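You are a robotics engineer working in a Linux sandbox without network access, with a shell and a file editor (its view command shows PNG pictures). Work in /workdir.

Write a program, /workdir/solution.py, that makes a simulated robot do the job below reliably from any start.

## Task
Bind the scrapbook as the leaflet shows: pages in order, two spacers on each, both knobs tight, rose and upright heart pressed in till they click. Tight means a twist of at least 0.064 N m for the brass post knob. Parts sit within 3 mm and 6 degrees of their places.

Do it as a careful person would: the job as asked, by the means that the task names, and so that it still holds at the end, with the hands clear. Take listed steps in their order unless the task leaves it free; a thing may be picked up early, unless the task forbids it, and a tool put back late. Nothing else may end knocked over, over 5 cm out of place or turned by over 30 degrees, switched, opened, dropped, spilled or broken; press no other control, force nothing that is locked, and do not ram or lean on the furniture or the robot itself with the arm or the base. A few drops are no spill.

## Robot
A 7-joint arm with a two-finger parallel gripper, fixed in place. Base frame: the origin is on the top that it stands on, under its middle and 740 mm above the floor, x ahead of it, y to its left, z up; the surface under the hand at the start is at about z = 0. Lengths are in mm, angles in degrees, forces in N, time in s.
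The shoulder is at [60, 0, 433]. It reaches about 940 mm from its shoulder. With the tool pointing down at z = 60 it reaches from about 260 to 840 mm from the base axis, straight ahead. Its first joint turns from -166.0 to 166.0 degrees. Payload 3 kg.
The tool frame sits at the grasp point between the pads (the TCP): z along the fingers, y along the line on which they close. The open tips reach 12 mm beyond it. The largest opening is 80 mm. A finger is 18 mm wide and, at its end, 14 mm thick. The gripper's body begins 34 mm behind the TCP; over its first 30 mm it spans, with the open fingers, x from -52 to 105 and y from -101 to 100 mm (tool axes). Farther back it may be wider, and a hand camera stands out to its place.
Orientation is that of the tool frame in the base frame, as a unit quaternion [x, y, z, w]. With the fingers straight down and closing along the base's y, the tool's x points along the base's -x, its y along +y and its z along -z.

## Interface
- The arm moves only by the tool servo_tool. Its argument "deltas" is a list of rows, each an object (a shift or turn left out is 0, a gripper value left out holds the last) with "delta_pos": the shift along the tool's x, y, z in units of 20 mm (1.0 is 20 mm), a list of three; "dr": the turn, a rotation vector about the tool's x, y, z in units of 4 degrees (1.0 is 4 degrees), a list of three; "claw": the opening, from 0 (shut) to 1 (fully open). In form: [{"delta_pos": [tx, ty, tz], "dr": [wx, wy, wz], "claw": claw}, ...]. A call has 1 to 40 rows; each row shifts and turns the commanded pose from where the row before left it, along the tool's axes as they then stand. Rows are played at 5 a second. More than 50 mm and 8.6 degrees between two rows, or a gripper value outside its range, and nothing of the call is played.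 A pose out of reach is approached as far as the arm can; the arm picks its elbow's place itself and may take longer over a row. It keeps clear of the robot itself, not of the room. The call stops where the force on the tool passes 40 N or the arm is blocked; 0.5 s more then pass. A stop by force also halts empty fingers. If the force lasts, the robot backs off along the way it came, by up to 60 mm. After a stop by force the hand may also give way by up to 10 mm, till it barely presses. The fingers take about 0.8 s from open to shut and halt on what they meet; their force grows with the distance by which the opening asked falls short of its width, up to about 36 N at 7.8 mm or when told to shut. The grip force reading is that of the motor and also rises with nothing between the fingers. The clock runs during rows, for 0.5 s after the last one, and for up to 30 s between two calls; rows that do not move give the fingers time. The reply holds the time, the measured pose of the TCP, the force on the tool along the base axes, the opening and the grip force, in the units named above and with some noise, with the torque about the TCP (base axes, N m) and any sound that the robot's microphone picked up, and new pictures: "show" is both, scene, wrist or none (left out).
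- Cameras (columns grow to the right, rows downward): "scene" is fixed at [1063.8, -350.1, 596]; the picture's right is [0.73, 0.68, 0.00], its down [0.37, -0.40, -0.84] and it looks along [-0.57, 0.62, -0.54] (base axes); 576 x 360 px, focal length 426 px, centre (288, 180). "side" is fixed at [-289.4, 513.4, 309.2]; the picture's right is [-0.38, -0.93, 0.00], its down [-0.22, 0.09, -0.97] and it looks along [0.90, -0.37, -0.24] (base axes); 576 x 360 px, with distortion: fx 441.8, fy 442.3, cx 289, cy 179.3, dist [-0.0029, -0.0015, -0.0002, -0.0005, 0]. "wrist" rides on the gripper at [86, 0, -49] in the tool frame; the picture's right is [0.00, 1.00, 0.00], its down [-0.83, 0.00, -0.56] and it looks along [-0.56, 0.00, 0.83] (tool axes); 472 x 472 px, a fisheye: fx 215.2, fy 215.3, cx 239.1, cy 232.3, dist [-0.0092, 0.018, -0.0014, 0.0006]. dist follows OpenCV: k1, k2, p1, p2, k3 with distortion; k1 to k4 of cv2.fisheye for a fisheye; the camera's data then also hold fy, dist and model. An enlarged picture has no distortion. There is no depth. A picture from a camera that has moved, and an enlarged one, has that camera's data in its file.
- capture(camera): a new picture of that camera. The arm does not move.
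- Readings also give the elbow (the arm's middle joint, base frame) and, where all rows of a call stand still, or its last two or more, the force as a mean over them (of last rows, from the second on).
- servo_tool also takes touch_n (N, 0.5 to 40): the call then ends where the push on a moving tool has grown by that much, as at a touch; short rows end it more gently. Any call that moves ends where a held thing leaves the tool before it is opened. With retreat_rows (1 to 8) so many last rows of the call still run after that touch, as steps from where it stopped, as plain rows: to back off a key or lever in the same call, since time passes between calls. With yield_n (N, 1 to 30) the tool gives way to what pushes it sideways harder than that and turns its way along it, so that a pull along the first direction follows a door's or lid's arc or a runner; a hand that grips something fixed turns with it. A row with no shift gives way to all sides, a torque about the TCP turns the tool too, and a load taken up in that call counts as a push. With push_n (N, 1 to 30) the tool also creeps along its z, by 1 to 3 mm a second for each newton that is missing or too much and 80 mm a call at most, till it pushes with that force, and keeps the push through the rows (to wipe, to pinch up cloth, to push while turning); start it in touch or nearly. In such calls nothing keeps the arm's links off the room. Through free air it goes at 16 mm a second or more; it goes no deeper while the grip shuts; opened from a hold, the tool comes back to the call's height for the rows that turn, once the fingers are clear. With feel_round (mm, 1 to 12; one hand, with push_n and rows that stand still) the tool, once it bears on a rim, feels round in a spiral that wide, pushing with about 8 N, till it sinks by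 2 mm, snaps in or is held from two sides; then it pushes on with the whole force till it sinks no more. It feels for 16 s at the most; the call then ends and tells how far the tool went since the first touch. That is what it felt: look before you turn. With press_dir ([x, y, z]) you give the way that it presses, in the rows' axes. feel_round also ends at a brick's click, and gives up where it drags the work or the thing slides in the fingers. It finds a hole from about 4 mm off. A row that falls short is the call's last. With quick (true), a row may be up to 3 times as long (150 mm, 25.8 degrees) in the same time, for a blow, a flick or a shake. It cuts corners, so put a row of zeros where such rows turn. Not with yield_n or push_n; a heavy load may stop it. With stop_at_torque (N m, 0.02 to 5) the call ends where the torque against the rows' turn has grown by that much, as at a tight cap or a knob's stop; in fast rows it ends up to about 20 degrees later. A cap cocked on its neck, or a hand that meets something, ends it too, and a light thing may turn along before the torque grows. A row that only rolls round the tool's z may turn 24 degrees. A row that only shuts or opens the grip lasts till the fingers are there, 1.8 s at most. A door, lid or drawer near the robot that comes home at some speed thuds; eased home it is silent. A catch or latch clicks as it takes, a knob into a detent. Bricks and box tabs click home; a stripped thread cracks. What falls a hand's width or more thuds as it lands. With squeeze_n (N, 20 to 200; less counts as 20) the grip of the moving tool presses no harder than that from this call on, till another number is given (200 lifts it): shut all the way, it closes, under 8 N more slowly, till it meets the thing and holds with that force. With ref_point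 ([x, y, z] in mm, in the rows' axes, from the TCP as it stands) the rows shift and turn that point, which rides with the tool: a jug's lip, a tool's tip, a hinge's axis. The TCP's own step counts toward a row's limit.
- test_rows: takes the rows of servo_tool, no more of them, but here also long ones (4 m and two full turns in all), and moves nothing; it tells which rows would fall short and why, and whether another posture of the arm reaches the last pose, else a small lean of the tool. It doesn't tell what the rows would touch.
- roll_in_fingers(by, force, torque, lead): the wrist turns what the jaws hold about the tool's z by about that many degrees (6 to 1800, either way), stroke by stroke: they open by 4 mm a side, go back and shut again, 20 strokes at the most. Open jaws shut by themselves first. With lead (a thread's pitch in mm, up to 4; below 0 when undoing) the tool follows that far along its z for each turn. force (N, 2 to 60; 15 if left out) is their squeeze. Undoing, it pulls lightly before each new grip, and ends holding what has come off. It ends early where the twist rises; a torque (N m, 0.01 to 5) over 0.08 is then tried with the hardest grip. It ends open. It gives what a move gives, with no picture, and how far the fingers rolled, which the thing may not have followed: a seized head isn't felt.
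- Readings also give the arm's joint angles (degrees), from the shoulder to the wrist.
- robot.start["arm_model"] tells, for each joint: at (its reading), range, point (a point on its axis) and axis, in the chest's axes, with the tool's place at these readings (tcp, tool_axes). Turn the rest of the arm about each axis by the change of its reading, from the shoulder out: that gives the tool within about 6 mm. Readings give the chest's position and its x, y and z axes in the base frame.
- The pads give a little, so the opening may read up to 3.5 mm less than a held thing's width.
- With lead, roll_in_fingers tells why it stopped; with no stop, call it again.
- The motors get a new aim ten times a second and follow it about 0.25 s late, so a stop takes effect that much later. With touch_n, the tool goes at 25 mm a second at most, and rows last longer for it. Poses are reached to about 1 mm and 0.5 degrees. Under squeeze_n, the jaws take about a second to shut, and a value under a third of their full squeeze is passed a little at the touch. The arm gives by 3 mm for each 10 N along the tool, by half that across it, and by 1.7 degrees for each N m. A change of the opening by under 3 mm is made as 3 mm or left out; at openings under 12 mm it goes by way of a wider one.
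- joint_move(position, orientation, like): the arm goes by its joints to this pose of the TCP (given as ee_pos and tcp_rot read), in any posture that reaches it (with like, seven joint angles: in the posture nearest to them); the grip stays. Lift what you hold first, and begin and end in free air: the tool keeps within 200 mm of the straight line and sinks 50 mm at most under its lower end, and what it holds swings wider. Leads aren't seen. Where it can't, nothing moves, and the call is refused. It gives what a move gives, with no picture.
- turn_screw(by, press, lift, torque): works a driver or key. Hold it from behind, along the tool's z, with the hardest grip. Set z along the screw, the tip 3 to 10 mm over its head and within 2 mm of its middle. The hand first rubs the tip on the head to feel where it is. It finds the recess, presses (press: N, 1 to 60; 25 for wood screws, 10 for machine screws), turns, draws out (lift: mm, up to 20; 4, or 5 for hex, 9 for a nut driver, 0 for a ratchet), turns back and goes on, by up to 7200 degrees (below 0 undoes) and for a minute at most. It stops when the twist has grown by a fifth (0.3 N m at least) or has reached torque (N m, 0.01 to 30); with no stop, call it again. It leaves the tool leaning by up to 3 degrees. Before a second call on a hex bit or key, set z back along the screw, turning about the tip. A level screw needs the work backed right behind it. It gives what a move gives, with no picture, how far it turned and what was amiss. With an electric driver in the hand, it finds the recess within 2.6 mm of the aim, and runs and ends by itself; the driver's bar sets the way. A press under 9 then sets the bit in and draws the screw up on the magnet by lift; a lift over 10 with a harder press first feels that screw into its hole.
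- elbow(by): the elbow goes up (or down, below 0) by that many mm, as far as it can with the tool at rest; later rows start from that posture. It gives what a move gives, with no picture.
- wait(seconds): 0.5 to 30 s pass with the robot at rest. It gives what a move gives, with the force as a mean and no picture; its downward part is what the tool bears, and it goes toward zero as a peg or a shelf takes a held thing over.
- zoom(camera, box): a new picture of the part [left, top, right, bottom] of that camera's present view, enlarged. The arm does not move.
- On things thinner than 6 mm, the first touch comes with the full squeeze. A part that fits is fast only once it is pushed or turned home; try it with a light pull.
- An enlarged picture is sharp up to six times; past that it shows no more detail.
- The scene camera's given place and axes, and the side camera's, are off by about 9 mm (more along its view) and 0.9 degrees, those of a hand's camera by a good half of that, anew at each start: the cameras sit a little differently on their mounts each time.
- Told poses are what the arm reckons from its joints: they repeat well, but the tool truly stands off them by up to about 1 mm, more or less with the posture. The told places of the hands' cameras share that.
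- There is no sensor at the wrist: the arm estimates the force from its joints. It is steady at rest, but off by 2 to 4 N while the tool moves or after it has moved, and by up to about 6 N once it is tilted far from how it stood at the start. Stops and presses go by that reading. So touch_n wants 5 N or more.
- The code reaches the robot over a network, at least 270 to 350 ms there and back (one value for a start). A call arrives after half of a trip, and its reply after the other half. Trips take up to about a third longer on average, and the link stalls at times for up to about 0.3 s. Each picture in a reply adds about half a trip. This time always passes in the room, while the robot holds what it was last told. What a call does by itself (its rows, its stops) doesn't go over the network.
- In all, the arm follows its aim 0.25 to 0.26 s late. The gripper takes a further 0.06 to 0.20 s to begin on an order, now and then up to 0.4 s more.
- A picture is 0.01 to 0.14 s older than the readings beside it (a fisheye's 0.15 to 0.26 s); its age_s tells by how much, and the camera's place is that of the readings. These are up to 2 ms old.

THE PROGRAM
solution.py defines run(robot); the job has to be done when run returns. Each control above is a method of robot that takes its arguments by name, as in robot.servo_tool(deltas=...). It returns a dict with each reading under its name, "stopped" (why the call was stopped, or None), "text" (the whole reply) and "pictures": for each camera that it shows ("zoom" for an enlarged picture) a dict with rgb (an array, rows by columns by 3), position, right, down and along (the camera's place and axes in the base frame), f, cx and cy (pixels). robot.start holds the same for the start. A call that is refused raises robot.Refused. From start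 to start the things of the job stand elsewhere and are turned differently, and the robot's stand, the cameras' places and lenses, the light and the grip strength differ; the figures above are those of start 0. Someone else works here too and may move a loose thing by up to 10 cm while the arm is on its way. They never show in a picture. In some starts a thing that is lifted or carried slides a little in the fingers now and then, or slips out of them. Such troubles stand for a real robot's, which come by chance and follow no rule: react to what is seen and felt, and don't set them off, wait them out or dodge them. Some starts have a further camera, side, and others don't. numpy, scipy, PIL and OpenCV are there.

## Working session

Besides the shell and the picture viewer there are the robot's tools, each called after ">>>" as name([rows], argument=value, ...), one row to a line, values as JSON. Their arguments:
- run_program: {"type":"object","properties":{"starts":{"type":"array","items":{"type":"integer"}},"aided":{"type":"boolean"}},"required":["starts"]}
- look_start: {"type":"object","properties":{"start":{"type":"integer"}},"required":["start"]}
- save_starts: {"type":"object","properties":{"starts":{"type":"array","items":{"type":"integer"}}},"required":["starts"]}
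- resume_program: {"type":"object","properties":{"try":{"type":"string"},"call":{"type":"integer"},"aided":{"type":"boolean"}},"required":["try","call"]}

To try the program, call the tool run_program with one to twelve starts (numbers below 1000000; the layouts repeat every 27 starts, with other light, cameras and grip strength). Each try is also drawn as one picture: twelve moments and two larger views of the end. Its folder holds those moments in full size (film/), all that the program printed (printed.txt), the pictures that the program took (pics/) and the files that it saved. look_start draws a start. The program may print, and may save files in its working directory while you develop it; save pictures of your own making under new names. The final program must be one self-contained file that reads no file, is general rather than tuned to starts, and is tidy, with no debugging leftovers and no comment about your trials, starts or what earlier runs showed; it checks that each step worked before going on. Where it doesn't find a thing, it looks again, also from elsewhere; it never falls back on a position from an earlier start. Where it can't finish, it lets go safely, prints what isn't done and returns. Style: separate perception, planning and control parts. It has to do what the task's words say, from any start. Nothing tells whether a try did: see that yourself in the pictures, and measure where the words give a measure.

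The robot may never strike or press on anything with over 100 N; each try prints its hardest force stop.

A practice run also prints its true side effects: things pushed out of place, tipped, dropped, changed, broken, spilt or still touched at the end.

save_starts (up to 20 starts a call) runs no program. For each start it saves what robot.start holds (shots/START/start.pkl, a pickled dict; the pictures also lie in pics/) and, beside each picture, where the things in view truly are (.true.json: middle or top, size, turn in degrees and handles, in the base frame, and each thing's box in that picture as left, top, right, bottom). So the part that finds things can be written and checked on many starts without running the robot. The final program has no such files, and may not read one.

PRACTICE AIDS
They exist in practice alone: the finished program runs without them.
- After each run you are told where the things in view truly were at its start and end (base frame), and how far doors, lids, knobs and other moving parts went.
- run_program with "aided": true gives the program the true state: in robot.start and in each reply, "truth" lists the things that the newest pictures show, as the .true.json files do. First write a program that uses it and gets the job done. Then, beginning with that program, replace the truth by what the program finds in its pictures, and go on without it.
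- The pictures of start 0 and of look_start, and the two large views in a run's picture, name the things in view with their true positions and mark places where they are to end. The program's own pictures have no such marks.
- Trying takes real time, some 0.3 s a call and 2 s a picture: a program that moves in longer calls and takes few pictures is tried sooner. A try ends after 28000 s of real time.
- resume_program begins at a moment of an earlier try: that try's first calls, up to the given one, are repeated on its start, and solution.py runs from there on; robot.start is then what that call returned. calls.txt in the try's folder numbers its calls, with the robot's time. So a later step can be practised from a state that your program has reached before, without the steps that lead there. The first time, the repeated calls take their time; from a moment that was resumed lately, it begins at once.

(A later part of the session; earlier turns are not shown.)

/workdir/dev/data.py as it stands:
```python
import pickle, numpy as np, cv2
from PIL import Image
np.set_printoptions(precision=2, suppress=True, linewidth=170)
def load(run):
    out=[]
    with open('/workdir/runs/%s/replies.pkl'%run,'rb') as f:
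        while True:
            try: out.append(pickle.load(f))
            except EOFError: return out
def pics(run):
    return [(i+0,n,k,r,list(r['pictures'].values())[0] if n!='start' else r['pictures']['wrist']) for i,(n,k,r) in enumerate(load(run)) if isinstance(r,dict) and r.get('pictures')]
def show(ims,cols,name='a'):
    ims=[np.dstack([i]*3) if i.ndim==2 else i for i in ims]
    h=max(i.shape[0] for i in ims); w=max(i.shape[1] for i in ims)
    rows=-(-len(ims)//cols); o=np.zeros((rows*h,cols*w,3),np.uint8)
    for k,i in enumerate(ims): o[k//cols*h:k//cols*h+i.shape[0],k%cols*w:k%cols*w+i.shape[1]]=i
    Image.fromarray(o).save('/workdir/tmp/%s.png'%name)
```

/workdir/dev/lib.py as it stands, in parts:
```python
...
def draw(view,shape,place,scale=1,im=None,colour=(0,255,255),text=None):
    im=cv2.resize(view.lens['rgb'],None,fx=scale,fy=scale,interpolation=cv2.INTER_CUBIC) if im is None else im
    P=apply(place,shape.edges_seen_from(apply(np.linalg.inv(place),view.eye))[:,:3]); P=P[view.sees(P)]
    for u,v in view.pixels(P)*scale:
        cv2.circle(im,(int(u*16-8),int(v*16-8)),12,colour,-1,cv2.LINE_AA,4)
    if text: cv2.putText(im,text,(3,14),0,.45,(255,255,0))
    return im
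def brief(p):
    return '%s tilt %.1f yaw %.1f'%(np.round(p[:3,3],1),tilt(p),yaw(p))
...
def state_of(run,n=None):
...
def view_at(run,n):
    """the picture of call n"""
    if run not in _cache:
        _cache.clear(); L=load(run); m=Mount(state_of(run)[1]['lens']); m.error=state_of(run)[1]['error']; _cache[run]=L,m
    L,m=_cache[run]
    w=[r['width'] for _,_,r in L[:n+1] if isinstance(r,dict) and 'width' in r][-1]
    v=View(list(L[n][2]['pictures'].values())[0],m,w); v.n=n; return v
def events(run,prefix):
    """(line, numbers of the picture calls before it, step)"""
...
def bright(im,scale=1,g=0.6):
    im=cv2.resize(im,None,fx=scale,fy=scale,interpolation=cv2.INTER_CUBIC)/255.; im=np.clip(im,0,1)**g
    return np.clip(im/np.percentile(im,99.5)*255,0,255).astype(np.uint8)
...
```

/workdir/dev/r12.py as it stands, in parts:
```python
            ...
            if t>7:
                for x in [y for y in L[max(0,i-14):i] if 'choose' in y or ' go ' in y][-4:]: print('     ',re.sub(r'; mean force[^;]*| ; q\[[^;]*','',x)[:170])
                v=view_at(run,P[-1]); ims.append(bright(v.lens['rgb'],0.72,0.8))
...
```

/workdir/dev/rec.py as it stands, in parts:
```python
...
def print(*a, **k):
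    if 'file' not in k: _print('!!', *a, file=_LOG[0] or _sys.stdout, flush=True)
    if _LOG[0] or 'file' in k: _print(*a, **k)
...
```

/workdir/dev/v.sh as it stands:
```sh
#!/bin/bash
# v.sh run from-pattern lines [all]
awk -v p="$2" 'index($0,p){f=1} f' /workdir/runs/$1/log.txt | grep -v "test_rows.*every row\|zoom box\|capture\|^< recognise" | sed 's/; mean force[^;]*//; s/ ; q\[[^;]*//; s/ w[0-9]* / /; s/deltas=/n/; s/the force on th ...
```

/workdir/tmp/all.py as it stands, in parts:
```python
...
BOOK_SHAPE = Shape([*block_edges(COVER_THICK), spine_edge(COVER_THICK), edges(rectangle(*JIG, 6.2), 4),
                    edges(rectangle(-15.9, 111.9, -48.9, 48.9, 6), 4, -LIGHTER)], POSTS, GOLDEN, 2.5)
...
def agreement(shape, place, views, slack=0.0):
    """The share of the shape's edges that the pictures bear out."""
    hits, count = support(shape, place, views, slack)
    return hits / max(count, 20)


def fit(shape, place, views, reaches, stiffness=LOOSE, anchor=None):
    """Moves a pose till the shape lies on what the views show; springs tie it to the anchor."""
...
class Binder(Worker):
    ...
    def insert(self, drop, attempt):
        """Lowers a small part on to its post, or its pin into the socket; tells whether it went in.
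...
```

View /workdir/runs/019_start7/film.png

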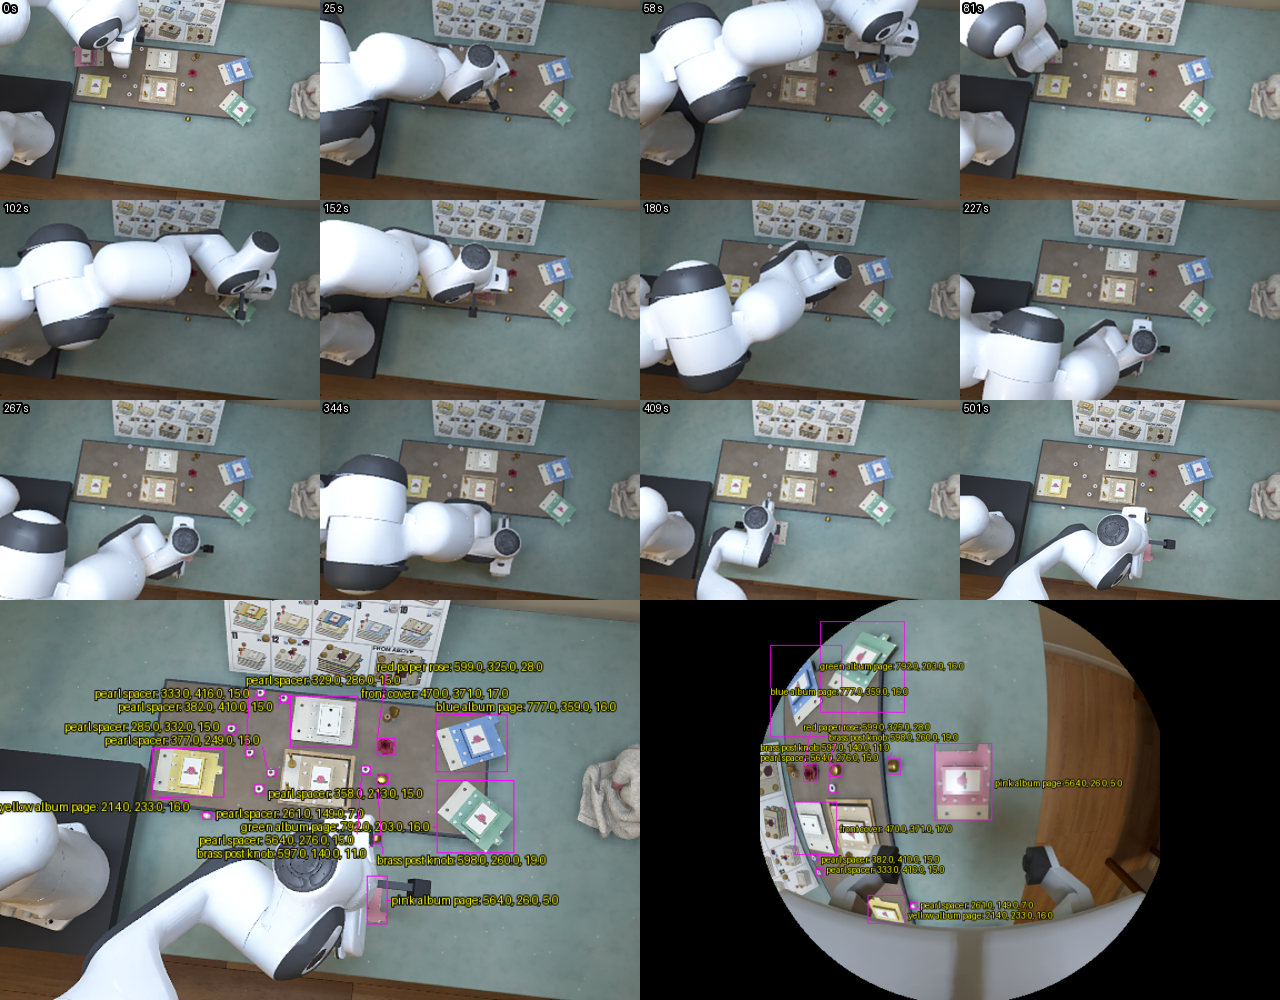

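```bash
cd /workdir; W=200 dev/v.sh 019_start7 "choose_pick cost 0.0" 16 all; cat > dev/u1.py <<'E'
import sys; sys.path.insert(0,'dev')
from lib import *
run='019_start7'; S,d=state_of(run)
ev=events(run,'< measure_hold')
ims=[]
for l,P,st in ev[1:4]+ev[-2:]:
    v=view_at(run,P[-1]); print(P[-1],l[:80])
    ims.append(draw(v,BOOK_SHAPE,S.book,1,bright(v.lens['rgb']),text=str(P[-1])))
ev=events(run,'< find_on_seat')
for l,P,st in ev[3:6]:
    v=view_at(run,P[-1]); print(P[-1],l[:80], brief(fit(BOOK_SHAPE,S.book,[v],(7,5,4,3,2,1,1))), agreement(BOOK_SHAPE,S.book,[v]))
    ims.append(draw(v,BOOK_SHAPE,S.book,1,bright(v.lens['rgb']),text=str(P[-1])))
show(ims[:6],3)
E
python dev/u1.py
```

```text
< choose_pick cost 0.0 [-60.0, -0.0, 15.6] [0.0, -0.0] grasp [482.5, 244.7, 58.1] h1 p-24 tw336 drop [482.1, 244.2, 38.5] h-0 p0 tw330 
  #95 go n4 t170.5 ; [482.6, 245.4, 98.5] ; F[-0.8, -0.6, 1.3] ; w73.4
  #97 go n4 touch_n=8 t173.4 ; [482.6, 245.5, 70.4] ; F[-1.9, -0.6, 1.1] ; w73.4
  #98 go n2 t174.6 ; [481.6, 245.4, 69.4] ; F[-1.9, -0.4, 0.7] ; w73.4
  #99 go n6 touch_n=8 t176.7 ; [482.0, 245.4, 57.9] ; F[-1.8, -0.7, 2.4] ; w73.4
  #100 go n2 squeeze_n=200 t178.6 ; [482.0, 245.3, 57.9] ; F[-2.0, -0.8, 2.6] ; w65.3
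  #101 go n5 t180.5 ; [481.5, 245.3, 87.8] ; F[-2.4, -1.1, -0.8] ; w65.3
< measure_hold [-59.79, 0.25, 15.7] [-0.3, 0.3] 0.86 (expected [-60.12, 0.01, 15.97] [-0.2, 0.1]) turn 0.2 
  #105 go n8 t184.2 ; [481.6, 245.3, 101.8] ; F[-2.1, -0.3, -0.7] ; w65.3
< measure_hold [-59.69, 0.32, 15.81] [-0.3, 0.1] 0.81 (expected [-59.79, 0.25, 15.7] [-0.3, 0.3]) turn 0.2 
> thread [481.8, 244.5, 38.4] h-0 p-0 tw330
  #108 go n3 touch_n=8 t186.7 ; [481.9, 245.4, 96.7] ; F[0.5, -0.3, 5.5] ; w65.3
  #109 go n2 t187.9 ; [481.9, 245.1, 95.7] ; F[0.4, -0.1, 5.9] ; w65.3
  #110 go n2 t189.2 ; [481.6, 245.5, 95.7] ; F[0.0, 0.6, 6.1] ; w65.3
  #111 go n2 t190.4 ; [481.3, 245.4, 94.6] ; F[-0.4, 1.5, 6.4] ; w65.3
  #112 go n2 t191.6 ; [481.4, 245.2, 94.7] ; F[-1.9, 1.4, 4.2] ; w65.3
102 < measure_hold part at [-59.79, 0.25, 15.7] z-axis [-0.3, 0.3] 0.86 (expected pa
106 < measure_hold part at [-59.69, 0.32, 15.81] z-axis [-0.3, 0.1] 0.81 (expected p
114 < measure_hold part at [-59.1, 0.36, 0.06] z-axis [16.8, 0.0] 0.84 (expected par
299 < measure_hold part at [-59.78, 0.35, 15.27] z-axis [-0.0, 0.0] 0.83 (expected p
307 < measure_hold part at [-58.95, 0.43, -0.17] z-axis [17.1, 0.1] 0.86 (expected p
189 < find_on_seat [1.2, 1.0, -3.3] t0.7 y0.1 0.41 [422.7 242.2  11.3] tilt 4.0 yaw 1.2 0.48090807635371197
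192 < find_on_seat [-1.3, 0.6, -0.1] t1.6 y0.7 0.45 [421.5 243.   11. ] tilt 3.8 yaw -0.1 0.40802952096204737
195 < find_on_seat [1.1, 1.0, -2.3] t0.8 y0.3 0.43 [421.1 244.1   7.1] tilt 3.1 yaw 0.1 0.4451144794892165
```

View /workdir/tmp/a.png

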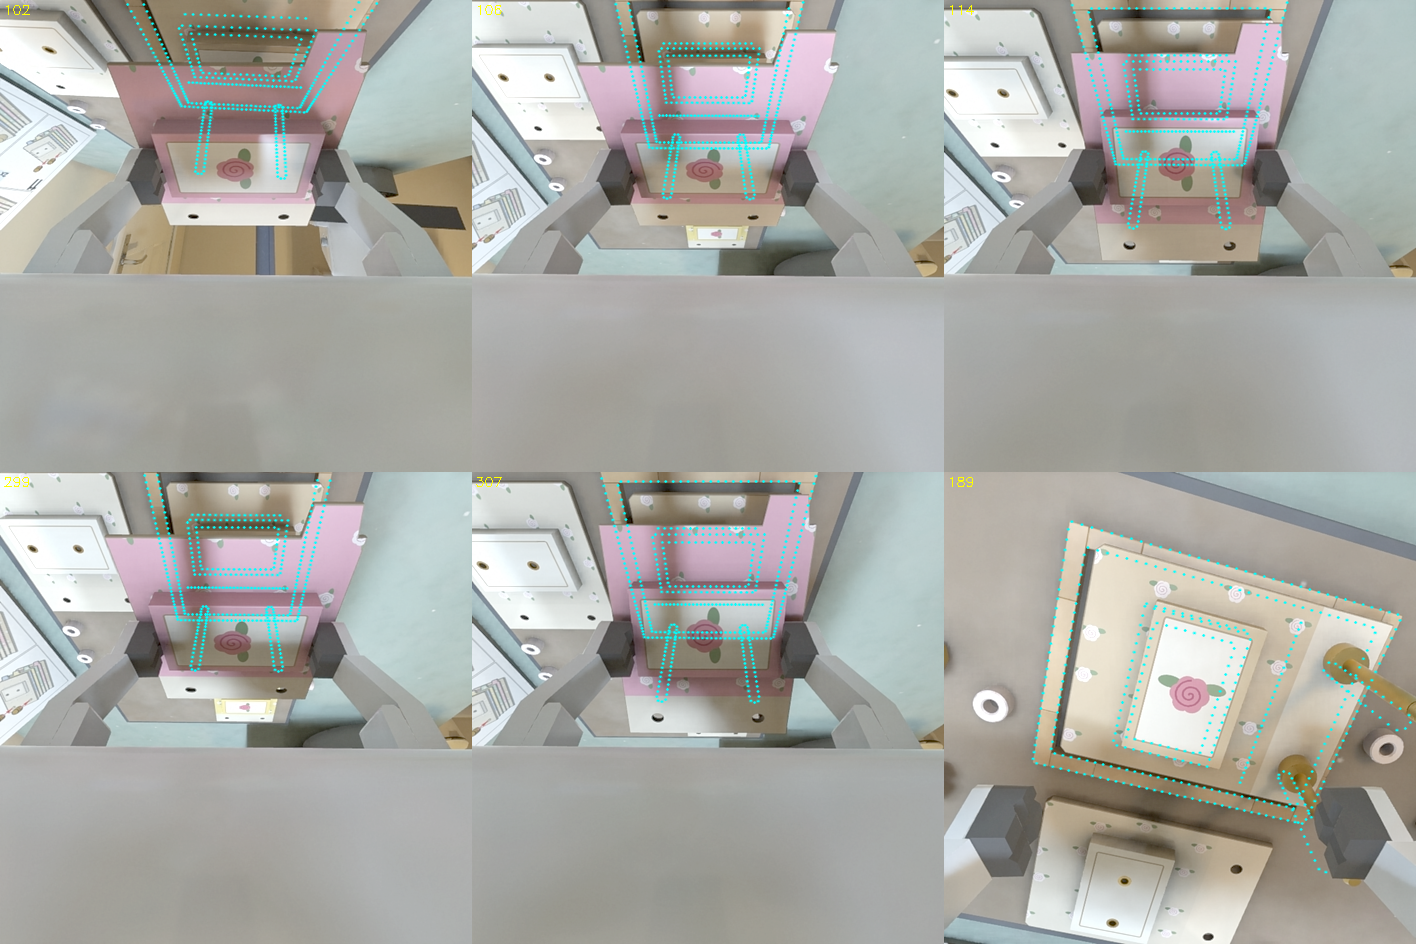

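```bash
cd /workdir; grep -B3 "left the tool" runs/01*/log.txt | grep -v test_rows | sed 's/; mean force[^;]*//; s/ ; q\[[^;]*//' | cut -c1-220; echo; grep -h "measure_hold" runs/01[348]*/log.txt runs/019*/log.txt | python -c "
import sys,re,numpy as np
n=0
for l in sys.stdin:
    m=re.match(r'< measure_hold part at (\[.*?\]) z-axis (\[.*?\]) ([\d.]+) \(expected part at (\[.*?\]) z-axis (\[.*?\])\) turn ([\d.]+)',l)
    if not m: continue
    n+=1
    a,za,s,b,zb,t=map(eval,m.groups())
    if np.linalg.norm(np.subtract(a,b))>2.5 or t>5: print(l.strip()[15:150])
print(n)"
```

```text
runs/014_start13/log.txt-< measure_hold part at [-1.44, -0.11, 11.05] z-axis [-15.3, 0.5] 0.86 (expected part at [0.08, -0.0, 11.1] z-axis [-14.2, -0.1]) turn 1.3 
runs/014_start13/log.txt:  #109 w284 go deltas=8 t179.5 ; [424.9, 219.9, 100.5] ; F[0.2, -1.6, 1.0] ; w0.0; stopped in row 5: the held thing left the tool; the commanded pose is now the measured one
--
runs/014_start13/log.txt-< measure_hold part at [-0.47, -0.16, 12.67] z-axis [-20.3, 0.0] 0.84 (expected part at [0.22, 0.0, 12.23] z-axis [-20.0, 0.1]) turn 0.4 
runs/014_start13/log.txt:  #165 w406 go deltas=8 t278.9 ; [425.9, 243.5, 102.1] ; F[-0.3, -2.0, -0.4] ; w0.0; stopped in row 6: the held thing left the tool; the commanded pose is now the measured one
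--
runs/018_start1/log.txt-  #150 w370 go deltas=2 t234.1 ; [796.0, 117.7, 26.0] ; F[0.7, -1.1, 0.9] ; w74.0
runs/018_start1/log.txt-  #151 w372 go deltas=2 t235.4 ; [795.6, 117.1, 25.9] ; F[-0.1, 0.3, -1.1] ; w74.0
runs/018_start1/log.txt-  #152 w377 go deltas=2 squeeze_n=200 t237.4 ; [795.5, 117.0, 25.6] ; F[0.2, 0.1, -1.2] ; w65.3
runs/018_start1/log.txt:  #153 w382 go deltas=5 t239.3 ; [795.8, 116.6, 62.7] ; F[0.9, -1.7, 0.8] ; w45.7; stopped in row 5: the held thing left the tool; the commanded pose is now the measured one
--
runs/019_start7/log.txt-  #173 w359 go deltas=2 t274.4 ; [570.0, 24.1, 26.6] ; F[-1.4, -0.1, 1.4] ; w73.9
runs/019_start7/log.txt-  #174 w361 go deltas=6 touch_n=8 t276.5 ; [570.3, 24.1, 14.9] ; F[-1.1, 0.0, 1.7] ; w73.9
runs/019_start7/log.txt-  #175 w362 go deltas=2 squeeze_n=200 t278.6 ; [570.3, 24.0, 14.9] ; F[-1.3, -0.2, 1.7] ; w65.3
runs/019_start7/log.txt:  #176 w364 go deltas=5 t280.4 ; [569.4, 23.7, 62.3] ; F[-2.0, -0.3, -2.0] ; w32.5; stopped in row 5: the held thing left the tool; the commanded pose is now the measured one
--
runs/019_start8/log.txt-> put_down 
runs/019_start8/log.txt:  #46 w128 go deltas=7 t88.4 ; [636.1, 318.3, 67.3] ; F[0.3, -0.7, 2.8] ; w27.3; stopped in row 7: the held thing left the tool; the commanded pose is now the measured one

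part at [-3.82, 0.22, 7.88] z-axis [-6.2, 0.8] 0.65 (expected part at [-0.21, -0.02, 6.45] z-axis [-7.0, -0.4]) turn 1.7
part at [-35.3, -0.05, 54.35] z-axis [-40.6, -0.1] 0.80 (expected part at [-53.82, -0.06, 31.26] z-axis [-13.9, -0.0]) turn 26.7
part at [-2.63, -0.2, 6.88] z-axis [0.4, -1.1] 0.65 (expected part at [0.39, -0.01, 5.46] z-axis [-0.0, -0.3]) turn 1.1
part at [-4.75, 0.12, 7.24] z-axis [-3.9, 0.2] 0.69 (expected part at [-0.3, -0.01, 5.9] z-axis [0.0, -0.2]) turn 3.9
part at [-3.61, 0.08, 7.26] z-axis [-5.7, 1.1] 0.66 (expected part at [0.08, 0.0, 5.7] z-axis [-7.0, 0.1]) turn 1.8
part at [-4.58, -0.11, 7.67] z-axis [-3.9, -0.0] 0.74 (expected part at [-0.1, 0.01, 6.04] z-axis [-0.0, 0.2]) turn 4.0
part at [-4.38, -0.04, 7.49] z-axis [-3.8, 0.2] 0.72 (expected part at [-0.03, 0.0, 5.74] z-axis [0.1, 0.1]) turn 3.9
part at [-3.91, 0.02, 7.65] z-axis [-2.8, 0.9] 0.73 (expected part at [0.58, 0.0, 5.92] z-axis [-0.2, 0.1]) turn 2.7
part at [-4.69, 0.03, 7.15] z-axis [-3.3, 0.3] 0.73 (expected part at [0.14, -0.0, 5.18] z-axis [0.2, -0.1]) turn 3.6
part at [-60.34, 0.14, 20.27] z-axis [-1.7, 0.1] 0.83 (expected part at [-60.5, -0.14, 16.03] z-axis [-0.1, 0.5]) turn 1.7
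part at [-60.88, 0.19, 14.88] z-axis [3.0, -0.3] 0.86 (expected part at [-60.34, 0.14, 20.27] z-axis [-1.7, 0.1]) turn 4.8
part at [-61.1, 0.25, 8.61] z-axis [7.4, -0.2] 0.83 (expected part at [-60.66, 0.15, 16.11] z-axis [-0.3, -0.0]) turn 7.7
part at [-33.87, 0.43, 59.51] z-axis [-46.2, 0.6] 0.83 (expected part at [-54.39, 0.43, 38.61] z-axis [-20.1, 0.1]) turn 26.1
part at [-53.05, -0.08, 40.79] z-axis [-28.6, -0.0] 0.61 (expected part at [-58.54, -0.09, 23.9] z-axis [-6.9, -0.0]) turn 21.7
part at [-60.27, 0.17, 8.81] z-axis [6.4, 0.2] 0.80 (expected part at [-60.49, 0.24, 15.68] z-axis [0.0, 0.1]) turn 6.4 (1.3s)
part at [-59.1, 0.36, 0.06] z-axis [16.8, 0.0] 0.84 (expected part at [-59.69, 0.32, 15.81] z-axis [-0.3, 0.1]) turn 17.1 (1.1s)
part at [-59.83, 0.55, 0.15] z-axis [16.5, 0.0] 0.85 (expected part at [-60.31, 0.67, 16.05] z-axis [-0.2, -0.2]) turn 16.7 (1.4s)
part at [58.34, 0.19, -1.59] z-axis [-18.2, 0.2] 0.72 (expected part at [59.64, 0.3, 15.19] z-axis [-0.0, 0.3]) turn 18.2 (1.7s)
part at [53.98, 0.23, -15.07] z-axis [-33.8, 0.1] 0.92 (expected part at [58.37, 0.16, -1.64] z-axis [-18.3, 0.1]) turn 15.6 (1.6s)
part at [-59.85, 0.26, 24.52] z-axis [-3.8, 0.2] 0.84 (expected part at [-59.7, 0.03, 15.71] z-axis [-0.2, 0.1]) turn 3.6 (1.5s)
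part at [-61.36, 0.36, 9.76] z-axis [9.1, 0.1] 0.88 (expected part at [-59.97, 0.29, 24.63] z-axis [-3.8, 0.1]) turn 13.0 (1.2s)
part at [-58.95, 0.43, -0.17] z-axis [17.1, 0.1] 0.86 (expected part at [-59.78, 0.35, 15.27] z-axis [-0.0, 0.0]) turn 17.1 (1.7s)
part at [-61.14, 0.47, 22.19] z-axis [-3.7, -0.1] 0.77 (expected part at [-60.11, 0.47, 14.59] z-axis [0.2, -0.0]) turn 3.9 (1.2s)
part at [-58.24, 0.29, 15.58] z-axis [2.3, -0.3] 0.76 (expected part at [-61.14, 0.47, 22.19] z-axis [-3.7, -0.1]) turn 5.9
part at [-60.09, 0.56, 8.23] z-axis [9.5, -0.2] 0.83 (expected part at [-58.06, 0.34, 15.59] z-axis [2.1, -0.3]) turn 7.4 (1.4s)
349
```

```bash
cd /workdir; grep -n "STAGED\|^!!\|=====\|find_fallen\|spot_by_par\|is_there True\|> put_down" runs/019_start8/log.txt | cut -c1-150 | head -90
```

```text
34:> do ======== pink page (call 27)
41:< is_there True pink page [821.3, 307.0, 10.9] t0.1 y-71.8 [0.81, 0.89] 
54:> put_down 
58:STAGED DROP pink page [-197.3, -52.8, 36.7] t0.8 y34.3
63:!! pink page: staged drop
104:< is_there True pink page [681.4, 371.6, 25.9] t7.5 y-97.3 [0.87, 0.8] 
152:> put_down 
165:< is_there True pink page [453.6, 357.3, -0.2] t0.1 y-135.2 [0.84, 0.85] 
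201:> do ======== upper spacer on the pink page (call 161)
208:!! upper spacer on the pink page: a spacer is not where it was
229:< is_there True spacer [729.8, 124.7, 15.3] t0.0 y121.0 [0.65, 0.72] 
247:STAGED DROP spacer [-0.1, 28.6, 81.2] t0.6 y-90.3
252:!! upper spacer on the pink page: staged drop
281:< spot_by_parallax [[537.0, 181.0, 26.0], [547.0, 203.0, 26.0], [571.0, 163.0, 26.0], [510.0, 102.0, 26.0]] 
283:< is_there True spacer [530.5, 180.0, 46.5] t75.7 y64.8 [0.45, 0.6] 
289:< is_there True spacer [546.8, 206.0, 33.3] t63.4 y83.0 [0.63, 0.39] 
291:< is_there True spacer [569.9, 168.9, 41.5] t30.7 y-118.3 [0.51, 0.56] 
293:< is_there True spacer [511.9, 100.9, 33.5] t89.9 y-48.5 [0.7, 0.38] 
294:< spot_by_parallax [[497.0, 196.0, 34.0], [466.0, 166.0, 34.0], [499.0, 132.0, 34.0], [533.0, 142.0, 34.0]] 
298:< is_there True spacer [504.0, 195.0, 41.5] t90.0 y41.5 [0.59, 0.32] 
312:< is_there True spacer [500.2, 132.0, 41.5] t89.9 y-144.3 [0.61, 0.35] 
316:< is_there True spacer [537.3, 141.5, 41.2] t56.5 y-10.7 [0.68, 0.41] 
323:< spot_by_parallax [[233.0, -99.0, 14.0], [290.0, -97.0, 14.0], [304.0, -78.0, 14.0], [279.0, -74.0, 14.0]] 
327:< is_there True spacer [244.1, -99.9, 28.6] t22.3 y170.4 [0.39, 0.55] 
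339:< is_there True spacer [295.0, -99.2, 35.1] t77.4 y-39.3 [0.7, 0.46] 
345:< is_there True spacer [308.1, -73.2, 22.3] t90.1 y2.3 [0.64, 0.33] 
355:< is_there True spacer [274.7, -73.3, 28.0] t67.2 y-19.8 [0.62, 0.3] 
356:< spot_by_parallax [[290.0, -37.0, 22.0], [266.0, -60.0, 22.0], [260.0, -43.0, 22.0]] 
380:< is_there True spacer [272.5, -65.3, 29.8] t90.0 y95.9 [0.48, 0.44] 
382:< is_there True spacer [257.2, -38.3, 18.0] t0.1 y-165.1 [0.65, 0.48] 
389:< spot_by_parallax [[674.0, 407.0, 13.0], [638.0, 328.0, 14.0], [702.0, 415.0, 13.0], [617.0, 350.0, 13.0]] 
421:< is_there True spacer [698.4, 413.8, 35.3] t61.2 y101.8 [0.62, 0.33] 
434:< spot_by_parallax [[692.0, 372.0, 22.0], [719.0, 345.0, 22.0], [643.0, 359.0, 21.0], [663.0, 340.0, 22.0]] 
448:< is_there True spacer [720.5, 344.0, 29.9] t90.0 y-126.9 [0.54, 0.41] 
464:< is_there True spacer [672.0, 341.0, 24.1] t60.3 y106.4 [0.57, 0.37] 
471:< spot_by_parallax [[347.0, -225.0, 3.0], [310.0, -159.0, 7.0], [352.0, -123.0, 18.0], [392.0, -229.0, 9.0]] 
475:< is_there True spacer [355.9, -225.4, 19.0] t90.0 y-137.0 [0.53, 0.47] 
501:< is_there True spacer [394.3, -227.9, 16.6] t90.0 y-52.6 [0.47, 0.47] 
502:< spot_by_parallax [[399.0, -173.0, 25.0], [344.0, -206.0, 13.0], [344.0, -180.0, 17.0], [374.0, -191.0, 19.0]] 
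508:< is_there True spacer [400.9, -171.4, 39.6] t47.0 y62.3 [0.53, 0.4] 
510:< is_there True spacer [342.1, -207.6, 13.6] t90.0 y-147.8 [0.61, 0.36] 
512:< is_there True spacer [343.9, -181.0, 20.9] t115.3 y147.1 [0.61, 0.45] 
514:< is_there True spacer [370.0, -186.6, 15.9] t0.0 y-21.5 [0.61, 0.38] 
521:< spot_by_parallax [[656.0, 92.0, 15.0], [616.0, 132.0, 15.0], [546.0, 51.0, 14.0], [562.0, 34.0, 14.0]] 
570:< spot_by_parallax [[608.0, 53.0, 23.0], [585.0, 78.0, 22.0]] 
572:< is_there True spacer [610.0, 49.0, 22.5] t90.0 y5.1 [0.6, 0.34] 
589:> do ======== lower spacer on the pink page (call 254)
596:!! lower spacer on the pink page: a spacer is not where it was
617:< is_there True spacer [605.2, 223.8, 15.5] t0.0 y27.6 [0.62, 0.75] 
619:< is_there True spacer [629.9, 241.4, 15.5] t0.0 y60.4 [0.67, 0.75] 
641:STAGED DROP spacer [-0.2, -28.0, 79.5] t0.3 y-164.8
646:!! lower spacer on the pink page: staged drop
675:< spot_by_parallax [[537.0, 181.0, 26.0], [546.0, 203.0, 26.0], [520.0, 224.0, 26.0], [567.0, 159.0, 26.0]] 
677:< is_there True spacer [534.6, 180.3, 34.2] t74.6 y-13.0 [0.57, 0.42] 
679:< is_there True spacer [548.2, 199.7, 41.1] t67.4 y60.4 [0.41, 0.49] 
681:< is_there True spacer [521.6, 221.7, 37.6] t0.0 y84.6 [0.55, 0.45] 
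683:< is_there True spacer [561.8, 160.6, 41.1] t30.7 y-7.1 [0.48, 0.53] 
684:< spot_by_parallax [[490.0, 189.0, 34.0], [466.0, 166.0, 34.0], [495.0, 137.0, 34.0], [532.0, 141.0, 34.0]] 
688:< is_there True spacer [498.7, 188.8, 33.6] t90.0 y63.3 [0.54, 0.45] 
702:< is_there True spacer [494.5, 135.8, 33.5] t89.8 y-137.2 [0.63, 0.36] 
706:< is_there True spacer [537.2, 141.4, 40.9] t55.3 y-81.4 [0.73, 0.4] 
713:< spot_by_parallax [[233.0, -100.0, 14.0], [291.0, -97.0, 14.0], [304.0, -71.0, 14.0], [278.0, -75.0, 14.0]] 
737:< is_there True spacer [295.3, -99.4, 34.5] t76.6 y-41.1 [0.67, 0.44] 
741:< is_there True spacer [307.9, -73.5, 21.8] t90.1 y2.1 [0.63, 0.33] 
754:< spot_by_parallax [[259.0, -42.0, 22.0], [291.0, -41.0, 22.0], [226.0, -19.0, 21.0]] 
756:< is_there True spacer [257.2, -38.4, 17.7] t0.0 y-111.7 [0.55, 0.48] 
760:< is_there True spacer [299.7, -40.7, 24.2] t33.2 y-128.8 [0.41, 0.67] 
779:< spot_by_parallax [[674.0, 407.0, 13.0], [701.0, 416.0, 13.0], [638.0, 329.0, 13.0], [713.0, 323.0, 13.0]] 
803:< is_there True spacer [704.7, 403.9, 32.2] t54.4 y-172.5 [0.42, 0.55] 
817:< is_there True spacer [709.8, 322.9, 21.5] t90.1 y-84.4 [0.57, 0.34] 
818:< spot_by_parallax [[692.0, 372.0, 21.0], [718.0, 345.0, 21.0], [643.0, 360.0, 21.0], [663.0, 339.0, 21.0]] 
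830:< is_there True spacer [691.3, 368.3, 21.2] t90.0 y-129.6 [0.54, 0.39] 
832:< is_there True spacer [717.1, 340.6, 25.1] t71.1 y179.2 [0.5, 0.54] 
842:< is_there True spacer [639.5, 358.5, 32.9] t61.2 y-173.5 [0.69, 0.34] 
861:< spot_by_parallax [[348.0, -226.0, 3.0], [334.0, -211.0, 3.0], [309.0, -159.0, 7.0], [351.0, -123.0, 18.0]] 
871:< is_there True spacer [348.1, -225.7, 18.8] t90.0 y36.0 [0.41, 0.57] 
873:< is_there True spacer [334.6, -208.7, 11.1] t89.9 y44.1 [0.47, 0.64] 
898:< spot_by_parallax [[401.0, -176.0, 25.0], [346.0, -209.0, 13.0], [372.0, -192.0, 19.0], [346.0, -178.0, 17.0]] 
908:< is_there True spacer [399.7, -180.6, 24.9] t51.1 y141.5 [0.44, 0.49] 
910:< is_there True spacer [345.6, -211.8, 13.3] t90.0 y-144.0 [0.59, 0.36] 
912:< is_there True spacer [369.8, -186.9, 14.9] t0.0 y34.6 [0.62, 0.37] 
914:< is_there True spacer [344.2, -179.3, 17.7] t64.3 y123.0 [0.57, 0.46] 
921:< spot_by_parallax [[656.0, 93.0, 15.0], [616.0, 132.0, 15.0], [546.0, 51.0, 14.0], [561.0, 35.0, 14.0]] 
967:< is_there True spacer [565.2, 29.8, 37.4] t80.7 y-60.2 [0.67, 0.43] 
968:< spot_by_parallax [[608.0, 53.0, 23.0], [585.0, 80.0, 22.0], [575.0, 57.0, 22.0]] 
978:< is_there True spacer [605.2, 51.4, 26.1] t70.0 y102.2 [0.57, 0.35] 
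992:< is_there True spacer [575.1, 55.7, 22.5] t90.0 y32.3 [0.65, 0.32] 
997:> do ======== green page (call 351)
1004:< is_there True green page [261.2, -98.6, 10.8] t0.4 y93.1 [0.8, 0.81] 
1024:> put_down 
```

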